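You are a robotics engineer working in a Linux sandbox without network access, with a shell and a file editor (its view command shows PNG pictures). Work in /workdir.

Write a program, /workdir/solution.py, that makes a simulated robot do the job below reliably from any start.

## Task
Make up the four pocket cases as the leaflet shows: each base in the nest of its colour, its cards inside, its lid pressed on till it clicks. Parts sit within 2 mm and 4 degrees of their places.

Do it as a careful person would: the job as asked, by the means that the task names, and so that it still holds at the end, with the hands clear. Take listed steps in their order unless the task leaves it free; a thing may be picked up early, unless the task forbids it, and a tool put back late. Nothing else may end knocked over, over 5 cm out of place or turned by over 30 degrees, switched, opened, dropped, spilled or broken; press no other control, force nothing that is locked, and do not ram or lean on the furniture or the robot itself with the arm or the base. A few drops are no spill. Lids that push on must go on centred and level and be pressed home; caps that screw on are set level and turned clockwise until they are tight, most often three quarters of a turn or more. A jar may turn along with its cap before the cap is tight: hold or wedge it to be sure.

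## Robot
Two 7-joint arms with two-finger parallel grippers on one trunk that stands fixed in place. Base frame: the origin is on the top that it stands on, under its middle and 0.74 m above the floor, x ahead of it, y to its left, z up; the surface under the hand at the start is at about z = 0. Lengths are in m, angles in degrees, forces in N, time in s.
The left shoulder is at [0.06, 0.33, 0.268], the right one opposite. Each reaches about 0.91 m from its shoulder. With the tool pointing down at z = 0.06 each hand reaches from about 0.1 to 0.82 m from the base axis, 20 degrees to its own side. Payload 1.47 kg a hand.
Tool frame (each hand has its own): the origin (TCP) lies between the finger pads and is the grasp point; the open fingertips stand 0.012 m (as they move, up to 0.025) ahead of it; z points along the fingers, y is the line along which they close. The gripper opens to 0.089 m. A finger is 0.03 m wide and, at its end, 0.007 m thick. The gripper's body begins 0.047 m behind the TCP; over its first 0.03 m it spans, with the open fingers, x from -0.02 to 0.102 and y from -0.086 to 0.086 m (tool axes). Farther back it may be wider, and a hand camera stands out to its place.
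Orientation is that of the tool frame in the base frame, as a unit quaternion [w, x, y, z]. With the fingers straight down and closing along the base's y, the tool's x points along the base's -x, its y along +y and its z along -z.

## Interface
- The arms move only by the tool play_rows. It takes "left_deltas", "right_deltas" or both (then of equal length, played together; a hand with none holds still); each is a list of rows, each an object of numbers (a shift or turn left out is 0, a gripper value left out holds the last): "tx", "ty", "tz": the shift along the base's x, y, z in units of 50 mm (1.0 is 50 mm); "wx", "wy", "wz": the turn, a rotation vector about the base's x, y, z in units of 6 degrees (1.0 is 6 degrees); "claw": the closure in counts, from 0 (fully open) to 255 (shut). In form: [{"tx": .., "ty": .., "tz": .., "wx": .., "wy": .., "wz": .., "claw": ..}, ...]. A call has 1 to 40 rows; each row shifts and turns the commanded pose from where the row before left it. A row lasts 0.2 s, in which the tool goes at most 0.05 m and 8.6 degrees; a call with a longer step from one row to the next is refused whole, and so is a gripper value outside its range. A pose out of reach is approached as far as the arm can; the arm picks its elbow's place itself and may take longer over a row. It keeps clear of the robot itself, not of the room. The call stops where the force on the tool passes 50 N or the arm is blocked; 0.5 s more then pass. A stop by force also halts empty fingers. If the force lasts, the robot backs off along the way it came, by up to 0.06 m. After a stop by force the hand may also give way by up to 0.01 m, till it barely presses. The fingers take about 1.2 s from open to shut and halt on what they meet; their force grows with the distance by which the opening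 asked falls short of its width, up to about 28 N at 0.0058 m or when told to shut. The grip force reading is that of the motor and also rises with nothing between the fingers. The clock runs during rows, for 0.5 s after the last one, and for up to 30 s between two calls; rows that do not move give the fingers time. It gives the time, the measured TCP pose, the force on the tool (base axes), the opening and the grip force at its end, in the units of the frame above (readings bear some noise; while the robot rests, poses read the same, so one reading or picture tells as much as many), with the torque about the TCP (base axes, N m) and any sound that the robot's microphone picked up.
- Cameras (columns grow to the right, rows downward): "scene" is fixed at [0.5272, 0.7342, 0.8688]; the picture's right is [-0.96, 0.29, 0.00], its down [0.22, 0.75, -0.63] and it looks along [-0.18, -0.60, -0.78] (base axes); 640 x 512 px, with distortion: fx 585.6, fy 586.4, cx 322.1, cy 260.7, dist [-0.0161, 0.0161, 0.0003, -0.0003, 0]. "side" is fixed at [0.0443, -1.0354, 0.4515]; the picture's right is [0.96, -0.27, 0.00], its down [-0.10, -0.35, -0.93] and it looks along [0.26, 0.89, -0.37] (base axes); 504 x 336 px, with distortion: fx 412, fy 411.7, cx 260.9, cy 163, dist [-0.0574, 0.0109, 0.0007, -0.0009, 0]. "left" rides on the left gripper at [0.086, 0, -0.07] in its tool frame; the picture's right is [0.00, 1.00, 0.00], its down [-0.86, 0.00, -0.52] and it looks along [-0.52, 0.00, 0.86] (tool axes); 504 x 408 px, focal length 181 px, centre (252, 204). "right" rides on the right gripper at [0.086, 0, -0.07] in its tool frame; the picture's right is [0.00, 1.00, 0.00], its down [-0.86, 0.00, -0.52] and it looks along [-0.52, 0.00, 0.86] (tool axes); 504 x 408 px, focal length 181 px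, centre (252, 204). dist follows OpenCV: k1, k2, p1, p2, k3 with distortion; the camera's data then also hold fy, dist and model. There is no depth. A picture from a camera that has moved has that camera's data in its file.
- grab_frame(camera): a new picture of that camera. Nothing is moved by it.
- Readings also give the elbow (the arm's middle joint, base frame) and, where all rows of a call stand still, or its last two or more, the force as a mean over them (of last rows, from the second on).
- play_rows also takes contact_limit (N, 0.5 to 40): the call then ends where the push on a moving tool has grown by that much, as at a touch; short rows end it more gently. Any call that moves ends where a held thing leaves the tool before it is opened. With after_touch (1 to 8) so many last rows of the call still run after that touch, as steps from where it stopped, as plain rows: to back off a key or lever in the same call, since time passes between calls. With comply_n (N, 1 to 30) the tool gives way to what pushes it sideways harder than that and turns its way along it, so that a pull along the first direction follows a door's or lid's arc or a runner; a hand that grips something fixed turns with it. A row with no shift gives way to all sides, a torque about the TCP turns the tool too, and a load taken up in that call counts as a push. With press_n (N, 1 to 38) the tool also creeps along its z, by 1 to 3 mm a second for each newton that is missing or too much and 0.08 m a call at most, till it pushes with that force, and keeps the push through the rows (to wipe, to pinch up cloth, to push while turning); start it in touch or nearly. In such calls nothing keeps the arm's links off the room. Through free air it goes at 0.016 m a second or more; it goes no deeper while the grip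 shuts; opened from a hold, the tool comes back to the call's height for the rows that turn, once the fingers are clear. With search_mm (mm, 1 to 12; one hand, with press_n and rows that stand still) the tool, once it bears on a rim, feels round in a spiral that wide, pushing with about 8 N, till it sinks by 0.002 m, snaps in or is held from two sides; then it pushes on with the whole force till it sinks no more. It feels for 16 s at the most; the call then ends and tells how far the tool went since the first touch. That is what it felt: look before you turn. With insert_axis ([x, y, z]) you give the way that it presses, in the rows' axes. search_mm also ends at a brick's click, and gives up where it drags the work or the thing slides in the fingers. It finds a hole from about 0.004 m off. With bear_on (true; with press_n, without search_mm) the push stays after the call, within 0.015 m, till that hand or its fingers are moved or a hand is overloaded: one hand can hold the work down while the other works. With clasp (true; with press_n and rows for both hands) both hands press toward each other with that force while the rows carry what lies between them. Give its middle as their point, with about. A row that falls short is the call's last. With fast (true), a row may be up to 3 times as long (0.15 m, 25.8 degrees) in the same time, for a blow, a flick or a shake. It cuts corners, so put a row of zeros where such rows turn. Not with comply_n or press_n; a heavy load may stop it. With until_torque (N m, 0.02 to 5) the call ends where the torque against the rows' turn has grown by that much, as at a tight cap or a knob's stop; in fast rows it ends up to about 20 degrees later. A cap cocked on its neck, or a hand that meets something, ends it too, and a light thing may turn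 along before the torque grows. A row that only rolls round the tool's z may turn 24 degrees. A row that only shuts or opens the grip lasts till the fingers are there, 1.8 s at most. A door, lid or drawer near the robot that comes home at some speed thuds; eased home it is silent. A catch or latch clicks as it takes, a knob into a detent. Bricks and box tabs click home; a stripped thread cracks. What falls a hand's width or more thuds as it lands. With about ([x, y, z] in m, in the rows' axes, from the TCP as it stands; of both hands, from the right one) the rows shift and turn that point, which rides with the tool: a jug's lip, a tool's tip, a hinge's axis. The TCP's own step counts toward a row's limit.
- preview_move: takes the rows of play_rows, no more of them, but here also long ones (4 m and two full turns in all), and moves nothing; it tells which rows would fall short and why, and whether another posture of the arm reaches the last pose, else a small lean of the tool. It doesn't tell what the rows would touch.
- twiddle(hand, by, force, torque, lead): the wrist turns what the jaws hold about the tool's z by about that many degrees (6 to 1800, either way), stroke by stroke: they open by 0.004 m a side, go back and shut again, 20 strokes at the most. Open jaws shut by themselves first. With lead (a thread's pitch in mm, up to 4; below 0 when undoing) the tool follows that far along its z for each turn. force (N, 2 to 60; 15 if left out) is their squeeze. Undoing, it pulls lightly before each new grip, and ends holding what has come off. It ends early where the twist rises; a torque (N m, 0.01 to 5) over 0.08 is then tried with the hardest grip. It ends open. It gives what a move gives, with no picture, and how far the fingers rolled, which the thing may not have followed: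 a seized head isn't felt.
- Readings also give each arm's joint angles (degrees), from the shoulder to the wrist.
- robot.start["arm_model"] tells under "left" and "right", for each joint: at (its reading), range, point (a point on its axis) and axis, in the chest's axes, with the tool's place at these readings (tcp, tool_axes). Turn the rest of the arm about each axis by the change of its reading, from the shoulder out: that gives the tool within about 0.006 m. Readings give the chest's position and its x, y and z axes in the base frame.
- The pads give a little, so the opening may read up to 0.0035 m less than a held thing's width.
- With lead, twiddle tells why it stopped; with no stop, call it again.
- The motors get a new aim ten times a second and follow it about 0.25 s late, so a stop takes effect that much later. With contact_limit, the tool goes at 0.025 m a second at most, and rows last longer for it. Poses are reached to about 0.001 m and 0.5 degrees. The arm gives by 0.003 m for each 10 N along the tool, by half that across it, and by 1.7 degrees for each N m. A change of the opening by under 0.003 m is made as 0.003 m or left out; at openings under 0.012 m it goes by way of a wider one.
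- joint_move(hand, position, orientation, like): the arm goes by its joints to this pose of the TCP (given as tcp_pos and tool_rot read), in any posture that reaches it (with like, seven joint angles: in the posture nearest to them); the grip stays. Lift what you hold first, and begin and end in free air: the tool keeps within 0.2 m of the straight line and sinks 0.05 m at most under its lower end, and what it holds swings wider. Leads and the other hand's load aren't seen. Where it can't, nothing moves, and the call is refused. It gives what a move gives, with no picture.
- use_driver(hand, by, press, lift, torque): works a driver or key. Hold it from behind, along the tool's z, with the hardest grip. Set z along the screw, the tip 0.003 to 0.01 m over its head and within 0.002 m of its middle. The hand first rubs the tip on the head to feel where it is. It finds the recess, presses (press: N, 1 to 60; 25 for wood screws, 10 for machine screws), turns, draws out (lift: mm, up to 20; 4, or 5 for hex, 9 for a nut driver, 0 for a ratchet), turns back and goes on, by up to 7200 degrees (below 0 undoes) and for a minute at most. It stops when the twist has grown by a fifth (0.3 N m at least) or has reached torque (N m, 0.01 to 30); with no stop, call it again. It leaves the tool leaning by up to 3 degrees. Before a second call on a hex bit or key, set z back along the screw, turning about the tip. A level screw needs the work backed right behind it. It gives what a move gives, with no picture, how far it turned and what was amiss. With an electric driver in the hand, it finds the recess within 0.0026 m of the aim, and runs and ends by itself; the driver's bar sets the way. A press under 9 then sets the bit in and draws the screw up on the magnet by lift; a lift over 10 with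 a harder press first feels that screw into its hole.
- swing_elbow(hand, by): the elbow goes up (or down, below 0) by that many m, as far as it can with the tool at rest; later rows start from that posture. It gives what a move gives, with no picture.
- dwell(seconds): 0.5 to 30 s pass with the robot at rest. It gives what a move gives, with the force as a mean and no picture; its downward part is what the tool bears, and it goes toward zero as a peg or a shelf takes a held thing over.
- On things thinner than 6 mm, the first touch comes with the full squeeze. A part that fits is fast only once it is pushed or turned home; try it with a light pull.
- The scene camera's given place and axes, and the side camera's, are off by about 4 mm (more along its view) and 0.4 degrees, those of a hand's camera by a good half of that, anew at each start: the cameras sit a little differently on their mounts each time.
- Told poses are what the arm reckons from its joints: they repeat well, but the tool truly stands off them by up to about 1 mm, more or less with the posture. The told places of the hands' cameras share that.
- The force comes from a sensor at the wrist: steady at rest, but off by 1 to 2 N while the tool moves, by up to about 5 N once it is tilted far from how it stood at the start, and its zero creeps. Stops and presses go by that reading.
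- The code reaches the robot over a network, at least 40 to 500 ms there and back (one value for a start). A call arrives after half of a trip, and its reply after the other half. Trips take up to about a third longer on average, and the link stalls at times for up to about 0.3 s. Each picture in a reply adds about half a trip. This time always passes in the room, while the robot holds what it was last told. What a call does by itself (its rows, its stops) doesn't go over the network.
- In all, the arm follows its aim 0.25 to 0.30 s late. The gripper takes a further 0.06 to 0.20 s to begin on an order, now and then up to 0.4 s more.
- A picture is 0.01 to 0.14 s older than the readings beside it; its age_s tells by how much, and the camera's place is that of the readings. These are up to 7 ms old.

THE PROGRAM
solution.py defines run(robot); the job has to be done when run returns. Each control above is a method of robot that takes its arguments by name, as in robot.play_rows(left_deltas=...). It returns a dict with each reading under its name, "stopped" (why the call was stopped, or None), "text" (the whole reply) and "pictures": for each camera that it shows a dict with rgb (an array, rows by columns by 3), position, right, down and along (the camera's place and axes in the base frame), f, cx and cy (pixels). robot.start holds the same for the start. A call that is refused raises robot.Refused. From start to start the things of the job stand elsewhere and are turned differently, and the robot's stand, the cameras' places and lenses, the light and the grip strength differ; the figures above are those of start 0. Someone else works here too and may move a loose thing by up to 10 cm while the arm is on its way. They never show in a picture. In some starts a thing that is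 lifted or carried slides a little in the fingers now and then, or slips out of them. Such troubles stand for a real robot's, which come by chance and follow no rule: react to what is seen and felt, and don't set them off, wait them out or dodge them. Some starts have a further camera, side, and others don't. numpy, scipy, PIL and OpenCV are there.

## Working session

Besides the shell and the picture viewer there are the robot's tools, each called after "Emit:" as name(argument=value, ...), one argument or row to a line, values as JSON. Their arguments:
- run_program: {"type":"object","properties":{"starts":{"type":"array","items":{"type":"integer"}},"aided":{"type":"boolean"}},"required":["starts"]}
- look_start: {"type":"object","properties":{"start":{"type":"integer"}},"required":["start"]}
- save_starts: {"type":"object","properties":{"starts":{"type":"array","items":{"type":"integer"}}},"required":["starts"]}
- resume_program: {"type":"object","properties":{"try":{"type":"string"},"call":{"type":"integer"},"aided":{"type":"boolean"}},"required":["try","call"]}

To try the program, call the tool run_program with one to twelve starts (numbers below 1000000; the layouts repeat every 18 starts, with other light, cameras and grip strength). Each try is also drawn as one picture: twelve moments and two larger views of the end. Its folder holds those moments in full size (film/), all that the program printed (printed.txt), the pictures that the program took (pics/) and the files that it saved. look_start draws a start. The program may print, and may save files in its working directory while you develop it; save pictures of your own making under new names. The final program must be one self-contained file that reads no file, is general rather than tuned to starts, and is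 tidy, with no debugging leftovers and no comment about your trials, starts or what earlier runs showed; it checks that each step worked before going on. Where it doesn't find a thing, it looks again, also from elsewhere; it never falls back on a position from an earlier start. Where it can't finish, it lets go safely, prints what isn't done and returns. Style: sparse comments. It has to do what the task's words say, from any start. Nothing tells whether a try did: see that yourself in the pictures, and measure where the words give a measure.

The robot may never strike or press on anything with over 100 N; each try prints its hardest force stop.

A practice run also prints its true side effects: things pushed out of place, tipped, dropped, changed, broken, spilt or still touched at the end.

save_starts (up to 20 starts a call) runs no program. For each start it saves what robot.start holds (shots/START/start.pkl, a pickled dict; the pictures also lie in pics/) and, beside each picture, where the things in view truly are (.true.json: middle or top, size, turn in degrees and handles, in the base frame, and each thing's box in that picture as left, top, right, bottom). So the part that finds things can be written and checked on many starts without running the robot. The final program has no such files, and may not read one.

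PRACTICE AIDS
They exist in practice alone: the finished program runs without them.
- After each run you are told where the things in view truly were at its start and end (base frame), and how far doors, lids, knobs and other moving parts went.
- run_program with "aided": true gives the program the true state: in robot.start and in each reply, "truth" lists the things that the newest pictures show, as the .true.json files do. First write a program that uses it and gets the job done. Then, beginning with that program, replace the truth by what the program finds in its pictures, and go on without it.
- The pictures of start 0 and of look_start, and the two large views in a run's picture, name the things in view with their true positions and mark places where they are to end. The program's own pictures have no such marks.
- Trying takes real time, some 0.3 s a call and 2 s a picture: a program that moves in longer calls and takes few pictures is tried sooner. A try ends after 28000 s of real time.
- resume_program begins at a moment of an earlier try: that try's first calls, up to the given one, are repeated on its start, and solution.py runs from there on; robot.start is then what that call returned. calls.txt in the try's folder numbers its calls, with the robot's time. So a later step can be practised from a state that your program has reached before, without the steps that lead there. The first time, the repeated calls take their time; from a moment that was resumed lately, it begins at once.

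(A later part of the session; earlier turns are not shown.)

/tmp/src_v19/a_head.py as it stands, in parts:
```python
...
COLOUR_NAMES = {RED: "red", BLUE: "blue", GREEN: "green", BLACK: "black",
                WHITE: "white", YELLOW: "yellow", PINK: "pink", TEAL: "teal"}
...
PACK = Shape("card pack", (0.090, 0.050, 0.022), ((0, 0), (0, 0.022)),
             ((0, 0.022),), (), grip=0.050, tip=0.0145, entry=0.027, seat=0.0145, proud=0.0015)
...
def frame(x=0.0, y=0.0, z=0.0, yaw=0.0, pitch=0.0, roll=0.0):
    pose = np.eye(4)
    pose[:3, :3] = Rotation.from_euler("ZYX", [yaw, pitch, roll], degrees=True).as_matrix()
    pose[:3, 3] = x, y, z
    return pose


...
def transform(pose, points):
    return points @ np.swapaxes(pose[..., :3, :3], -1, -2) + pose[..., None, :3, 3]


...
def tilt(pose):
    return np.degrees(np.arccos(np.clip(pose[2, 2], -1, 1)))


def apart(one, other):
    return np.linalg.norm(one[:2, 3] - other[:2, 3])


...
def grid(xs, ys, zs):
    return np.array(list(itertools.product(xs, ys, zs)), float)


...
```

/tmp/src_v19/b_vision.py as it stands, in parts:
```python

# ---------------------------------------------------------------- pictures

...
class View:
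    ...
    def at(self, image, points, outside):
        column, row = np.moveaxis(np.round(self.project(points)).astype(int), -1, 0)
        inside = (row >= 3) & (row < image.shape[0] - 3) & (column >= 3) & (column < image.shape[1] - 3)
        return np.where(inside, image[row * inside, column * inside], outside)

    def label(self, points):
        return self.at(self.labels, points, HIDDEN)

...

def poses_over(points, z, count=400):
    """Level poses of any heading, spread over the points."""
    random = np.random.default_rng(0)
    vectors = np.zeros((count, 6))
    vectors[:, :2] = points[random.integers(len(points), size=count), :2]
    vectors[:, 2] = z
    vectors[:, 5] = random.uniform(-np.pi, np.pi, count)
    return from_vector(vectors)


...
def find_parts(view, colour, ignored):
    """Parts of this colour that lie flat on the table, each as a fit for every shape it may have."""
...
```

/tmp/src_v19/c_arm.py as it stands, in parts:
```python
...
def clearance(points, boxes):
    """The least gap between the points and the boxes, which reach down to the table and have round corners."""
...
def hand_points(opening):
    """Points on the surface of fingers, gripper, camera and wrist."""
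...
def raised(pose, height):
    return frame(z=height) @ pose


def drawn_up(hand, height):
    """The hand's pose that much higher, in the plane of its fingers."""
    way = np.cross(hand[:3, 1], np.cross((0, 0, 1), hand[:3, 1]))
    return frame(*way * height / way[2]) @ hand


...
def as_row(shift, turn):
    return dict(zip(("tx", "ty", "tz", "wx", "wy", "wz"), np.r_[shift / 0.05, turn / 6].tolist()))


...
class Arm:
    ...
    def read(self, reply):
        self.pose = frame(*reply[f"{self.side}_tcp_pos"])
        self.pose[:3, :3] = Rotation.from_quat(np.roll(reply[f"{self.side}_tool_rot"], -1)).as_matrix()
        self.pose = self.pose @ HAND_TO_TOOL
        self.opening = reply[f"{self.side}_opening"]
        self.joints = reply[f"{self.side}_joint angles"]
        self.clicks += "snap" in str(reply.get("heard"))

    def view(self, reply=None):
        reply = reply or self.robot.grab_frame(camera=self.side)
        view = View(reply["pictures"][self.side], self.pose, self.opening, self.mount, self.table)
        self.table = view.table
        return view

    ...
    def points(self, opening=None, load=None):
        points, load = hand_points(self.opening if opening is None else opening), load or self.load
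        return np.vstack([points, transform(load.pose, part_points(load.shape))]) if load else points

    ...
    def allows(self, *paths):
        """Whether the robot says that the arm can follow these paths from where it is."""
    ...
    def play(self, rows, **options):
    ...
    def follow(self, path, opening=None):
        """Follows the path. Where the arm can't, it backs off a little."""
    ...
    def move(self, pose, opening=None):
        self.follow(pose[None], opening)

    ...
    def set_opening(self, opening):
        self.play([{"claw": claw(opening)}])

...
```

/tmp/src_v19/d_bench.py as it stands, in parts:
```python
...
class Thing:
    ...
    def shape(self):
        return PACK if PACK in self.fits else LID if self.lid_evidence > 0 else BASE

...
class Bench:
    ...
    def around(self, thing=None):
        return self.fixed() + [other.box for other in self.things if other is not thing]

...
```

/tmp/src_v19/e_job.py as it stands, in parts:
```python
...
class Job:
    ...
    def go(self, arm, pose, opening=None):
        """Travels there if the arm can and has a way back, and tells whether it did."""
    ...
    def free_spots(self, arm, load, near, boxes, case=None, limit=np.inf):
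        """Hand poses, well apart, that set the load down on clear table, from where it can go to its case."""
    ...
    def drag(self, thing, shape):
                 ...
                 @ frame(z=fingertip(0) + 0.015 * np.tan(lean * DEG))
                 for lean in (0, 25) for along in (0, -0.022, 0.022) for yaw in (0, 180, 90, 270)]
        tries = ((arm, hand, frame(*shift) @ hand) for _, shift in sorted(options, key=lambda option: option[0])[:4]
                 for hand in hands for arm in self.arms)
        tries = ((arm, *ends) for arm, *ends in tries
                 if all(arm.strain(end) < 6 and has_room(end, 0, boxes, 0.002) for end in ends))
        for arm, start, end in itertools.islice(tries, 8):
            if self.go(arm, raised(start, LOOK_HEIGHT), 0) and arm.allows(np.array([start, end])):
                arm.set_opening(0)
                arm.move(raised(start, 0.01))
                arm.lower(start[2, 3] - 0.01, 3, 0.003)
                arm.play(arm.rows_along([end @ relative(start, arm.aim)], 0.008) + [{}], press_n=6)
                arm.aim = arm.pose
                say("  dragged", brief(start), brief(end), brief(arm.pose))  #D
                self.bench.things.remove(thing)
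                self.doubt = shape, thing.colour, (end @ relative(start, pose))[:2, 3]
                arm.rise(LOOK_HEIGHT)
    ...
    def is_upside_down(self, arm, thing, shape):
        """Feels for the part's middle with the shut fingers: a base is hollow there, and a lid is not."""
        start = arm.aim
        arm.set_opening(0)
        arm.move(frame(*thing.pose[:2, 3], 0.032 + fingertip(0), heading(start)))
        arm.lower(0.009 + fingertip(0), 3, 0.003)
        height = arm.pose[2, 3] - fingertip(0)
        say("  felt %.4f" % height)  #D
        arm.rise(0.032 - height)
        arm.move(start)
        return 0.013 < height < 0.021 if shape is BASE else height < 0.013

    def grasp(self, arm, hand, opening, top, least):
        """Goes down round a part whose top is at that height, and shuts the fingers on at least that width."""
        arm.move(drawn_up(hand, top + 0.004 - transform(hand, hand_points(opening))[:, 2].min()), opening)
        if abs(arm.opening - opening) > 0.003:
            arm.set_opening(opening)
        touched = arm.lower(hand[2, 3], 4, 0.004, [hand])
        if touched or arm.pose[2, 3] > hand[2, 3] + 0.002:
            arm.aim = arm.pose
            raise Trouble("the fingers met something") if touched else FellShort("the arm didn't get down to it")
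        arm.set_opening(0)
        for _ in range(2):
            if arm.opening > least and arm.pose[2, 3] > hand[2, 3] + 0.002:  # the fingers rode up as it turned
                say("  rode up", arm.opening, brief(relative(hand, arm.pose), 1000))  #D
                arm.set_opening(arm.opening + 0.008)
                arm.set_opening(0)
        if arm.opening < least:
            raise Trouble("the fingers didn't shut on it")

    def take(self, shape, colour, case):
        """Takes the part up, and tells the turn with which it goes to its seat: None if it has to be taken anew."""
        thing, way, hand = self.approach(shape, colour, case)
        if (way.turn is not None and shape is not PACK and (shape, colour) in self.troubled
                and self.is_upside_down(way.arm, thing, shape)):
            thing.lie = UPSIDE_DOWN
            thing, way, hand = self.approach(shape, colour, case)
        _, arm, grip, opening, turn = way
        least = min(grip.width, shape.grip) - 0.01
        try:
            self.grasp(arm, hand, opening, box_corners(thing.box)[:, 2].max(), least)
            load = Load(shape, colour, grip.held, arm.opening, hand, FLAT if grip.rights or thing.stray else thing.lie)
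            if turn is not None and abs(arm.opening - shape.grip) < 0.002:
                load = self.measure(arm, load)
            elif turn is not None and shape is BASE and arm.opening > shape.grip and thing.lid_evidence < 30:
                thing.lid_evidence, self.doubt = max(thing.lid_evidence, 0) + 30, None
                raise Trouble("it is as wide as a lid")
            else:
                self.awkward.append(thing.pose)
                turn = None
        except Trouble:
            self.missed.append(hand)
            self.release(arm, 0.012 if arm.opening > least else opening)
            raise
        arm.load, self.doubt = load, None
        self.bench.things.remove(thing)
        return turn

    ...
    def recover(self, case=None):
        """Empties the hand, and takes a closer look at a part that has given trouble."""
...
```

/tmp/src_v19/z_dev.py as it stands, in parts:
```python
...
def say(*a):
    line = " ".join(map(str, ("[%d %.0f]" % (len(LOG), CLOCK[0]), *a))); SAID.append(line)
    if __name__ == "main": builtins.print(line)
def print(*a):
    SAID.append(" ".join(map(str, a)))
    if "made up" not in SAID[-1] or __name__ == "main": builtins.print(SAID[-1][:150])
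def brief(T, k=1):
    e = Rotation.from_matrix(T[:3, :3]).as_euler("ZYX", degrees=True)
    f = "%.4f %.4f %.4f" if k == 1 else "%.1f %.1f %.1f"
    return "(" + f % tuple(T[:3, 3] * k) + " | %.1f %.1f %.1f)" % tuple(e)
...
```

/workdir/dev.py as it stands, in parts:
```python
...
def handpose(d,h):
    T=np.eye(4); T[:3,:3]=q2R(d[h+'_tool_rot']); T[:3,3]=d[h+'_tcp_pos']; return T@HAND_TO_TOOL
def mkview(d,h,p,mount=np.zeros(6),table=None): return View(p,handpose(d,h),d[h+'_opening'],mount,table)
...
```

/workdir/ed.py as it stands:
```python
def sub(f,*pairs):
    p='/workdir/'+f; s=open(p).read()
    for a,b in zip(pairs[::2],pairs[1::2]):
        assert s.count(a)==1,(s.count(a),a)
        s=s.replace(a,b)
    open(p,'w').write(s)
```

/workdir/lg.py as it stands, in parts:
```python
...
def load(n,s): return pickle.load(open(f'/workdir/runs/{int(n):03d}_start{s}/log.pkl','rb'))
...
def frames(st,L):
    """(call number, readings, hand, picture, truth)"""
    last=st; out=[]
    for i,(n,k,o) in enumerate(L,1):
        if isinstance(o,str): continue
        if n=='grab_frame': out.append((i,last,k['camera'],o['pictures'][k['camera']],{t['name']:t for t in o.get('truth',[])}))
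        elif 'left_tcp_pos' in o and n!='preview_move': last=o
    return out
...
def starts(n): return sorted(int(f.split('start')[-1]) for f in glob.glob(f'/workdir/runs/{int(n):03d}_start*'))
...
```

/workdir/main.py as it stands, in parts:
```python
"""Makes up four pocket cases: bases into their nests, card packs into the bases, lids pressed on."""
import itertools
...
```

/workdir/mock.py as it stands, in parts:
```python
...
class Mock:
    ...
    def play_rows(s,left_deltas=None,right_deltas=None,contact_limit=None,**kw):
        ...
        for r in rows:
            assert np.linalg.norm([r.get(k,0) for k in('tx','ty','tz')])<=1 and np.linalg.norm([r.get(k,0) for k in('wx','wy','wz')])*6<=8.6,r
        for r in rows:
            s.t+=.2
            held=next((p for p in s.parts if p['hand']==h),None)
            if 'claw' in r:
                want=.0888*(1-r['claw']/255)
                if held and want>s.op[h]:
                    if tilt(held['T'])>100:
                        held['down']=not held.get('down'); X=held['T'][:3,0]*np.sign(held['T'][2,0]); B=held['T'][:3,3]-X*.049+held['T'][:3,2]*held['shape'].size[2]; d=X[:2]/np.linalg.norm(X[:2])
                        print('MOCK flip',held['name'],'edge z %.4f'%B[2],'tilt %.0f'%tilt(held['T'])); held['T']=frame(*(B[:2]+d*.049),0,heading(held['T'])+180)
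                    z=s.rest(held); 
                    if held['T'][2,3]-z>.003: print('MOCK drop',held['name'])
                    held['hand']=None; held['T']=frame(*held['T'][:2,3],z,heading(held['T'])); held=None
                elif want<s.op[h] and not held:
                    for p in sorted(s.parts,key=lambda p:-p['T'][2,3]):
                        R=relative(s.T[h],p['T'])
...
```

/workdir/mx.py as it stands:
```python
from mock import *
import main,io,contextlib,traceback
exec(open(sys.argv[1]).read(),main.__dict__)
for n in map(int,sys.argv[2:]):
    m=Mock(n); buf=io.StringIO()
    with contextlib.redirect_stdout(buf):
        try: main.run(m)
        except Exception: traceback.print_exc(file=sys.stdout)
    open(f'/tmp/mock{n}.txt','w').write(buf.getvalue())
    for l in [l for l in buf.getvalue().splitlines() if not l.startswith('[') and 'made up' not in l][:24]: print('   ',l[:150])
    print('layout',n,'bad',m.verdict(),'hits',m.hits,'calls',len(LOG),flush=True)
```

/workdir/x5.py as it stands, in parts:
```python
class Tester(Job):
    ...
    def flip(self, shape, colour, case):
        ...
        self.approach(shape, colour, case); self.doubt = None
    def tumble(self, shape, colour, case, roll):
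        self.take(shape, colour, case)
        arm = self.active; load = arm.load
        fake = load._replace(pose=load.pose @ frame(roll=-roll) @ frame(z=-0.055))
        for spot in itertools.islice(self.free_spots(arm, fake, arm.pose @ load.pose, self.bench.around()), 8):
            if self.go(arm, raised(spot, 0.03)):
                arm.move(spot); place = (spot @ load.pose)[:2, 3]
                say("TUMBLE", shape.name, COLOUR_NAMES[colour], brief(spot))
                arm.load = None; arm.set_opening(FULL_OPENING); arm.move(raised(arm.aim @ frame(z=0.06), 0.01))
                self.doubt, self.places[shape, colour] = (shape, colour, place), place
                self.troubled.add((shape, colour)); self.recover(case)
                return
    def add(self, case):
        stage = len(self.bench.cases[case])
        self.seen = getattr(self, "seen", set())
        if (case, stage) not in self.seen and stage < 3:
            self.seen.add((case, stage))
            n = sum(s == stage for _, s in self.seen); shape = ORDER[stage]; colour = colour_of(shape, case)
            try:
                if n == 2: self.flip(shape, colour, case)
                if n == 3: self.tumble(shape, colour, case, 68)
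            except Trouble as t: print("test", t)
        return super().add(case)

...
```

View /workdir/a.png

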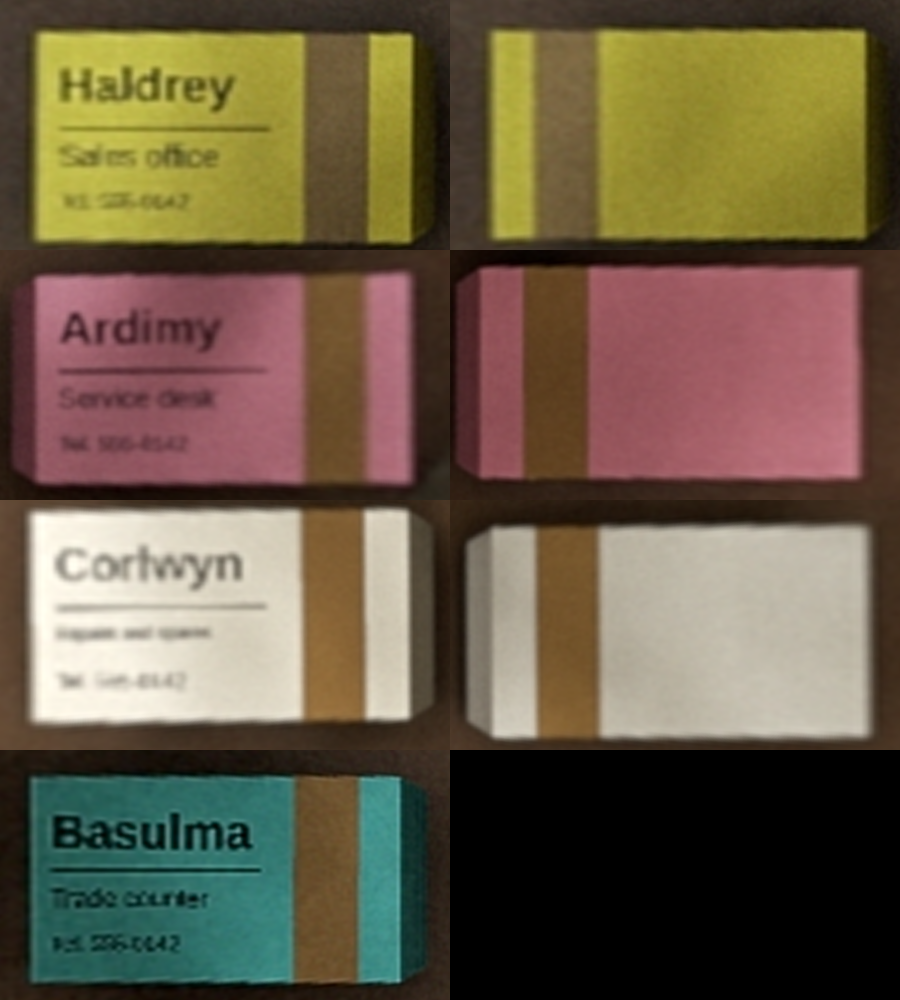

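```bash
cd /workdir; cat > /tmp/e8.py <<'EOF'
import sys; sys.path.insert(0,'/workdir')
from ed import sub
sub('src/b_vision.py','''def poses_over(''','''def is_blank(view, pose):
    """Whether the pack's upper face lacks the name that is printed on its top card."""
    face = transform(pose, grid(np.linspace(-0.036, 0, 37), np.linspace(0.004, 0.019, 16), [PACK.size[2]]))
    ink, paper = np.percentile(view.at(view.rgb.sum(axis=2), face, 0), (5, 75))
    say("  print %.2f" % (ink / (paper + 1)))  #D
    return ink > 0.85 * paper


def poses_over(''')
sub('src/e_job.py','''        """Feels for the part's middle with the shut fingers: a base is hollow there, and a lid is not."""
        start = arm.aim
''','''        """A pack shows it by its face. The others are felt with shut fingers: a base is hollow, a lid is not."""
        if shape is PACK:
            return is_blank(thing.seen_in, thing.pose)
        start, opening = arm.aim, arm.opening
''','''        arm.move(start)
''','''        arm.move(start, opening)
''',
'''        if (way.turn is not None and shape is not PACK and (shape, colour) in self.troubled
                and self.is_upside_down(way.arm, thing, shape)):
''','''        if way.turn is not None and (shape, colour) in self.troubled and self.is_upside_down(way.arm, thing, shape):
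''',
'''        arm.move(drawn_up(hand, top + 0.004 - transform(hand, hand_points(opening))[:, 2].min()), opening)
        if abs(arm.opening - opening) > 0.003:
            arm.set_opening(opening)
''','''        if abs(arm.opening - opening) > 0.003:
            arm.set_opening(opening)
        arm.move(drawn_up(hand, top + 0.004 - transform(hand, hand_points(opening))[:, 2].min()))
''')
EOF
python3 /tmp/e8.py; python3 -c "import dev"; cat > /tmp/pr.py <<'EOF'
import sys; sys.path.insert(0,'/workdir')
from lg import *
import io,contextlib
out=[]
for n in map(int,sys.argv[1:]):
  for s in starts(n):
    if not os.path.exists(f'/workdir/runs/{n:03d}_start{s}/log.pkl'): continue
    st,L=load(n,s); F=frames(st,L); tab={h:mkview(st,h,st['pictures'][h]).table for h in('left','right')}
    for i,d,h,p,t in F:
        H=handpose(d,h)
        if not(.075<H[2,3]<.09 and tilt(H)<2 and d[h+'_opening']>.053): continue
        for colour in (WHITE,YELLOW,PINK,TEAL):
            c=t.get(COLOUR_NAMES[colour]+' card pack')
            if t and not(c and c['centre'][2]<.012 and np.linalg.norm(np.subtract(c['centre'][:2],H[:2,3]))<.02): continue
            v=mkview(d,h,p,table=tab[h])
            if not t and np.mean(v.label(transform(H,grid((-.01,0,.01),(-.015,.015),[.022-H[2,3]])))==colour)<.5: continue
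            for f in find_parts(v,colour,np.zeros(v.labels.shape,bool)):
                if apart(f[PACK].pose,H)<.025:
                    b=io.StringIO()
                    with contextlib.redirect_stdout(b): is_blank(v,f[PACK].pose)
                    out.append((float(b.getvalue().split()[-1]),COLOUR_NAMES[colour],c['tilt'] if t else 0,n,s,i))
out.sort()
print(len(out),'up:',[o for o in out if o[2]<90][-8:],'\ndown:',[o for o in out if o[2]>90][:8])
EOF
(OMP_NUM_THREADS=1 python3 /tmp/pr.py 20 19 18 > /tmp/s1.txt 2>&1 & OMP_NUM_THREADS=1 python3 /tmp/pr.py 16 14 13 > /tmp/s2.txt 2>&1; wait); cat /tmp/s1.txt /tmp/s2.txt
```

```text
162 up: [(0.62, 'white', 0, 20, 16, 269), (0.62, 'yellow', 0, 18, 9, 218), (0.62, 'yellow', 0, 19, 9, 142), (0.62, 'yellow', 0, 19, 9, 145), (0.63, 'pink', 0, 18, 9, 232), (0.63, 'pink', 0, 19, 9, 159), (0.63, 'teal', 0, 19, 16, 188), (0.69, 'yellow', 0, 18, 4, 264)] 
down: [(0.81, 'yellow', 180, 20, 4, 432), (0.82, 'yellow', 180, 20, 4, 403), (0.83, 'yellow', 180, 20, 4, 400), (0.85, 'pink', 180, 20, 9, 296), (0.85, 'yellow', 180, 20, 4, 435), (0.86, 'yellow', 180, 20, 4, 367), (0.86, 'yellow', 180, 20, 4, 370), (0.87, 'yellow', 180, 20, 0, 266)]
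106 up: [(0.61, 'teal', 0, 16, 61, 178), (0.62, 'white', 0, 16, 26, 180), (0.62, 'yellow', 0, 14, 51, 211), (0.63, 'pink', 0, 14, 51, 225), (0.64, 'white', 0, 14, 37, 135), (0.64, 'white', 0, 16, 61, 194), (0.65, 'pink', 0, 14, 37, 150), (0.66, 'teal', 0, 14, 37, 121)] 
down: []
```

```bash
cd /workdir; sed -i 's/return ink > 0.85 \* paper/return ink > 0.76 * paper/' src/b_vision.py; python3 - <<'EOF'
s=open('/workdir/x5.py').read()
a=s.index('    def tumble'); b=s.index('    def add')
s=s[:a]+'''    def tumble(self, shape, colour, case, roll):
        self.take(shape, colour, case)
        arm = self.active; load = arm.load
        fake = load._replace(pose=load.pose @ frame(z=0.012) @ frame(roll=-68) @ frame(z=-0.05))
        for spot in itertools.islice(self.free_spots(arm, fake, arm.pose @ load.pose, self.bench.around()), 12):
            end = raised(spot @ frame(roll=68 - roll) if False else spot @ frame(roll=np.sign(spot[2, 1]) * (roll - 68)), 0.1 + max(roll - 90, 0) * 0.002 - spot[2, 3])
            away = raised(end @ frame(z=0.05), 0.0)
            if min(clearance(transform(p, arm.points()), self.bench.around()) for p in (end, away)) < 0.012: continue
            if self.go(arm, raised(spot, 0.09)) and arm.allows(np.array([raised(end, 0.03), end, away])):
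                arm.follow(np.array([raised(end, 0.03), end])); place = (end @ load.pose)[:2, 3]
                say("TUMBLE", shape.name, COLOUR_NAMES[colour], roll, brief(end))
                arm.load = None; arm.set_opening(arm.opening + 0.012)
                arm.play([as_row(end[:3, 2] * 0.049, np.zeros(3)), {}]); arm.aim = arm.pose
                arm.move(raised(arm.aim, 0.04)); arm.move(raised(spot, 0.11))
                self.doubt, self.places[shape, colour] = (shape, colour, place), place
                self.troubled.add((shape, colour)); self.recover(case)
                return
'''+s[b:]
s=s.replace('''                if n == 2: self.flip(shape, colour, case)
                if n == 3: self.tumble(shape, colour, case, 68)
''','''                if n == 2 and shape is PACK: self.flip(shape, colour, case)
                if n >= 3: self.tumble(shape, colour, case, 92 if n == 3 else 104)
''')
open('/workdir/x6.py','w').write(s)
EOF
python3 -c "import dev"; sed -i "s/if tilt(held\['T'\])>100:/if tilt(held['T'])>100 and abs(held['T'][2,0])>.5:/" mock.py; (OMP_NUM_THREADS=1 timeout -s INT 500 python3 mx.py x6.py 9 > /tmp/m1.txt 2>&1 &  OMP_NUM_THREADS=1 timeout -s INT 500 python3 mx.py x6.py 12 > /tmp/m2.txt 2>&1; wait); cat /tmp/m1.txt /tmp/m2.txt | tail -50 | cut -c1-150; grep -h "TUMBLE\|real time" /tmp/mock9.txt /tmp/mock12.txt
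```

```text
    MOCK flip pink card pack edge z -0.0115 tilt 113
    MOCK flip pink card pack edge z -0.0115 tilt 113
    MOCK flip pink card pack edge z -0.0115 tilt 113
    MOCK flip pink card pack edge z -0.0116 tilt 113
    MOCK flip pink card pack edge z -0.0115 tilt 113
    MOCK flip pink card pack edge z -0.0115 tilt 113
    MOCK drop teal card pack
    MOCK flip teal card pack edge z -0.0115 tilt 113
    MOCK flip teal card pack edge z -0.0117 tilt 113
    MOCK flip teal card pack edge z -0.0116 tilt 113
    MOCK flip teal card pack edge z -0.0116 tilt 113
    MOCK flip teal card pack edge z -0.0117 tilt 113
    MOCK flip teal card pack edge z -0.0116 tilt 113
    MOCK flip teal card pack edge z -0.0115 tilt 113
    MOCK flip teal card pack edge z -0.0116 tilt 113
layout 9 bad ['pink card pack', 'teal card pack', 'green pocket case lid', 'black pocket case lid'] hits 0 calls 1224
Traceback (most recent call last):
  File "/workdir/mx.py", line 7, in <module>
    try: main.run(m)
         ~~~~~~~~^^^
  File "<string>", line 47, in run
  File "/workdir/main.py", line 1650, in perform
    failures[case] += not self.add(case)
                          ~~~~~~~~^^^^^^
  File "<string>", line 41, in add
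  File "/workdir/main.py", line 1606, in add
    turn = self.take(shape, colour_of(shape, case), case)
  File "/workdir/main.py", line 1433, in take
    thing, way, hand = self.approach(shape, colour, case)
                       ~~~~~~~~~~~~~^^^^^^^^^^^^^^^^^^^^^
  File "/workdir/main.py", line 1355, in approach
    way = self.plan(thing, shape, case)
  File "/workdir/main.py", line 1324, in plan
    if any(self.works(way, load, pose, end) for end in ends):
       ~~~^^^^^^^^^^^^^^^^^^^^^^^^^^^^^^^^^^^^^^^^^^^^^^^^^^
  File "/workdir/main.py", line 1324, in <genexpr>
    if any(self.works(way, load, pose, end) for end in ends):
                                                       ^^^^
  File "/workdir/main.py", line 1289, in free_spots
    if any(apart(pose, other) < 0.05 for other in shunned) or arm.strain(hand) > min(limit, 3):
       ~~~^^^^^^^^^^^^^^^^^^^^^^^^^^^^^^^^^^^^^^^^^^^^^^^^
  File "/workdir/main.py", line 1289, in <genexpr>
    if any(apart(pose, other) < 0.05 for other in shunned) or arm.strain(hand) > min(limit, 3):
           ~~~~~^^^^^^^^^^^^^
  File "/workdir/main.py", line 98, in apart
    return np.linalg.norm(one[:2, 3] - other[:2, 3])
           ~~~~~~~~~~~~~~^^^^^^^^^^^^^^^^^^^^^^^^^^^
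KeyboardInterrupt
[113 124] TUMBLE base black 104 (0.3680 -0.2539 0.1280 | -150.1 -0.1 -104.0)
[445 510] TUMBLE card pack teal 92 (0.2300 0.3280 0.1040 | -1.8 10.8 94.7)
[1224 1476] real time 489 cpu 483
[287 352] real time 70 cpu 64
```

```bash
cd /workdir && ls -la src *.py | head -60 && wc -l src/*.py && cat x6.py
```

```text
-rw-r--r-- 1 agent agent   425 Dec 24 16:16 build.py
-rw-r--r-- 1 agent agent   859 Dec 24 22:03 calls.py
-rw-r--r-- 1 agent agent   852 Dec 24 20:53 cap.py
-rw-r--r-- 1 agent agent   430 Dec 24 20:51 ctx.py
-rw-r--r-- 1 agent agent  1988 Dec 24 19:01 dev.py
-rw-r--r-- 1 agent agent  3795 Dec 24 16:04 dims.py
-rw-r--r-- 1 agent agent   195 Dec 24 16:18 ed.py
-rw-r--r-- 1 agent agent   117 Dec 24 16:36 exp.py
-rw-r--r-- 1 agent agent  2418 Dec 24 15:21 fit0.py
-rw-r--r-- 1 agent agent  2233 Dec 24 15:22 fitjig.py
-rw-r--r-- 1 agent agent  4224 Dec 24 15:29 fitparts.py
-rw-r--r-- 1 agent agent   979 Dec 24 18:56 fs.py
-rw-r--r-- 1 agent agent   967 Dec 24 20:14 fs2.py
-rw-r--r-- 1 agent agent   454 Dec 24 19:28 gr.py
-rw-r--r-- 1 agent agent   718 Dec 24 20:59 gs.py
-rw-r--r-- 1 agent agent  2224 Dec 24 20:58 jf.py
-rw-r--r-- 1 agent agent  1739 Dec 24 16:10 lay.py
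-rw-r--r-- 1 agent agent  1551 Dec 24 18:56 lg.py
-rw-r--r-- 1 agent agent  1697 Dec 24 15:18 lib0.py
-rw-r--r-- 1 agent agent 87591 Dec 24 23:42 main.py
-rw-r--r-- 1 agent agent 12397 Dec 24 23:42 mock.py
-rw-r--r-- 1 agent agent   796 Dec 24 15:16 mont.py
-rw-r--r-- 1 agent agent  1241 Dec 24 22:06 mv.py
-rw-r--r-- 1 agent agent   562 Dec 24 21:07 mx.py
-rw-r--r-- 1 agent agent   690 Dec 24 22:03 pic.py
-rw-r--r-- 1 agent agent  1881 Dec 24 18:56 pv.py
-rw-r--r-- 1 agent agent   983 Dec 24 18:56 pv2.py
-rw-r--r-- 1 agent agent   726 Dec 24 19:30 rp.py
-rw-r--r-- 1 agent agent  1107 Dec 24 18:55 show.py
-rw-r--r-- 1 agent agent   399 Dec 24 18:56 slim.py
-rw-r--r-- 1 agent agent 89328 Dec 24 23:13 solution.py
-rw-r--r-- 1 agent agent  1434 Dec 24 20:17 st.py
-rw-r--r-- 1 agent agent  2062 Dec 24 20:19 st2.py
-rw-r--r-- 1 agent agent   596 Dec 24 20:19 t1.py
-rw-r--r-- 1 agent agent   791 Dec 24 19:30 t10.py
-rw-r--r-- 1 agent agent   895 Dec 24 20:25 t2.py
-rw-r--r-- 1 agent agent  2364 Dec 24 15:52 t3.py
-rw-r--r-- 1 agent agent  1342 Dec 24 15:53 t4.py
-rw-r--r-- 1 agent agent   935 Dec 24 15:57 t5.py
-rw-r--r-- 1 agent agent   745 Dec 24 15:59 t6.py
-rw-r--r-- 1 agent agent  2205 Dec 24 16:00 t7.py
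-rw-r--r-- 1 agent agent   359 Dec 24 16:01 t8.py
-rw-r--r-- 1 agent agent  1856 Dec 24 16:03 t9.py
-rw-r--r-- 1 agent agent   931 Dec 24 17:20 tc.py
-rw-r--r-- 1 agent agent  1770 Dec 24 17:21 th.py
-rw-r--r-- 1 agent agent   743 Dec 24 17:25 th2.py
-rw-r--r-- 1 agent agent  1711 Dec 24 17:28 th3.py
-rw-r--r-- 1 agent agent  1215 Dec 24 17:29 th4.py
-rw-r--r-- 1 agent agent  1259 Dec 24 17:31 th5.py
-rw-r--r-- 1 agent agent  1383 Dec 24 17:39 tp.py
-rw-r--r-- 1 agent agent   473 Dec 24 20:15 tr.py
-rw-r--r-- 1 agent agent   719 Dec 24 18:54 ts.py
-rw-r--r-- 1 agent agent   831 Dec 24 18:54 ts2.py
-rw-r--r-- 1 agent agent   609 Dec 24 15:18 util.py
-rw-r--r-- 1 agent agent   953 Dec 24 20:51 v1.py
-rw-r--r-- 1 agent agent  1723 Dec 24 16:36 x1.py
-rw-r--r-- 1 agent agent  5115 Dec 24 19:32 x2.py
-rw-r--r-- 1 agent agent  1889 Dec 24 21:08 x3.py
-rw-r--r-- 1 agent agent  1888 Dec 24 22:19 x4.py
-rw-r--r-- 1 agent agent  2190 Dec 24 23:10 x5.py
  126 src/a_head.py
  429 src/b_vision.py
  283 src/c_arm.py
  155 src/d_bench.py
  678 src/e_job.py
   32 src/z_dev.py
 1703 total
class Tester(Job):
    done = False
    def flip(self, shape, colour, case):
        thing, way, hand = self.approach(shape, colour, case)
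        thing.lie = UPSIDE_DOWN
        say("FLIP", shape.name, COLOUR_NAMES[colour])
        for _ in range(3):
            self.take(shape, colour, case)
            say("FLIP grip", brief(self.active.load.pose, 1000)); lie = self.active.load.lie
            self.recover(case)
            if lie == FLAT: break
        self.troubled.add((shape, colour))
        self.approach(shape, colour, case); self.doubt = None
    def tumble(self, shape, colour, case, roll):
        self.take(shape, colour, case)
        arm = self.active; load = arm.load
        fake = load._replace(pose=load.pose @ frame(z=0.012) @ frame(roll=-68) @ frame(z=-0.05))
        for spot in itertools.islice(self.free_spots(arm, fake, arm.pose @ load.pose, self.bench.around()), 12):
            end = raised(spot @ frame(roll=68 - roll) if False else spot @ frame(roll=np.sign(spot[2, 1]) * (roll - 68)), 0.1 + max(roll - 90, 0) * 0.002 - spot[2, 3])
            away = raised(end @ frame(z=0.05), 0.0)
            if min(clearance(transform(p, arm.points()), self.bench.around()) for p in (end, away)) < 0.012: continue
            if self.go(arm, raised(spot, 0.09)) and arm.allows(np.array([raised(end, 0.03), end, away])):
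                arm.follow(np.array([raised(end, 0.03), end])); place = (end @ load.pose)[:2, 3]
                say("TUMBLE", shape.name, COLOUR_NAMES[colour], roll, brief(end))
                arm.load = None; arm.set_opening(arm.opening + 0.012)
                arm.play([as_row(end[:3, 2] * 0.049, np.zeros(3)), {}]); arm.aim = arm.pose
                arm.move(raised(arm.aim, 0.04)); arm.move(raised(spot, 0.11))
                self.doubt, self.places[shape, colour] = (shape, colour, place), place
                self.troubled.add((shape, colour)); self.recover(case)
                return
    def add(self, case):
        stage = len(self.bench.cases[case])
        self.seen = getattr(self, "seen", set())
        if (case, stage) not in self.seen and stage < 3:
            self.seen.add((case, stage))
            n = sum(s == stage for _, s in self.seen); shape = ORDER[stage]; colour = colour_of(shape, case)
            try:
                if n == 2 and shape is PACK: self.flip(shape, colour, case)
                if n >= 3: self.tumble(shape, colour, case, 92 if n == 3 else 104)
            except Trouble as t: print("test", t)
        return super().add(case)

def run(robot):
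    robot = Logged(robot)
    job = Tester(robot)
    for step in (job.perform, job.finish):
        try: step()
        except Trouble as trouble: print(f"Stopped: {trouble}")
        except Exception: robot.save(); raise
    robot.save()
    job.report()
```

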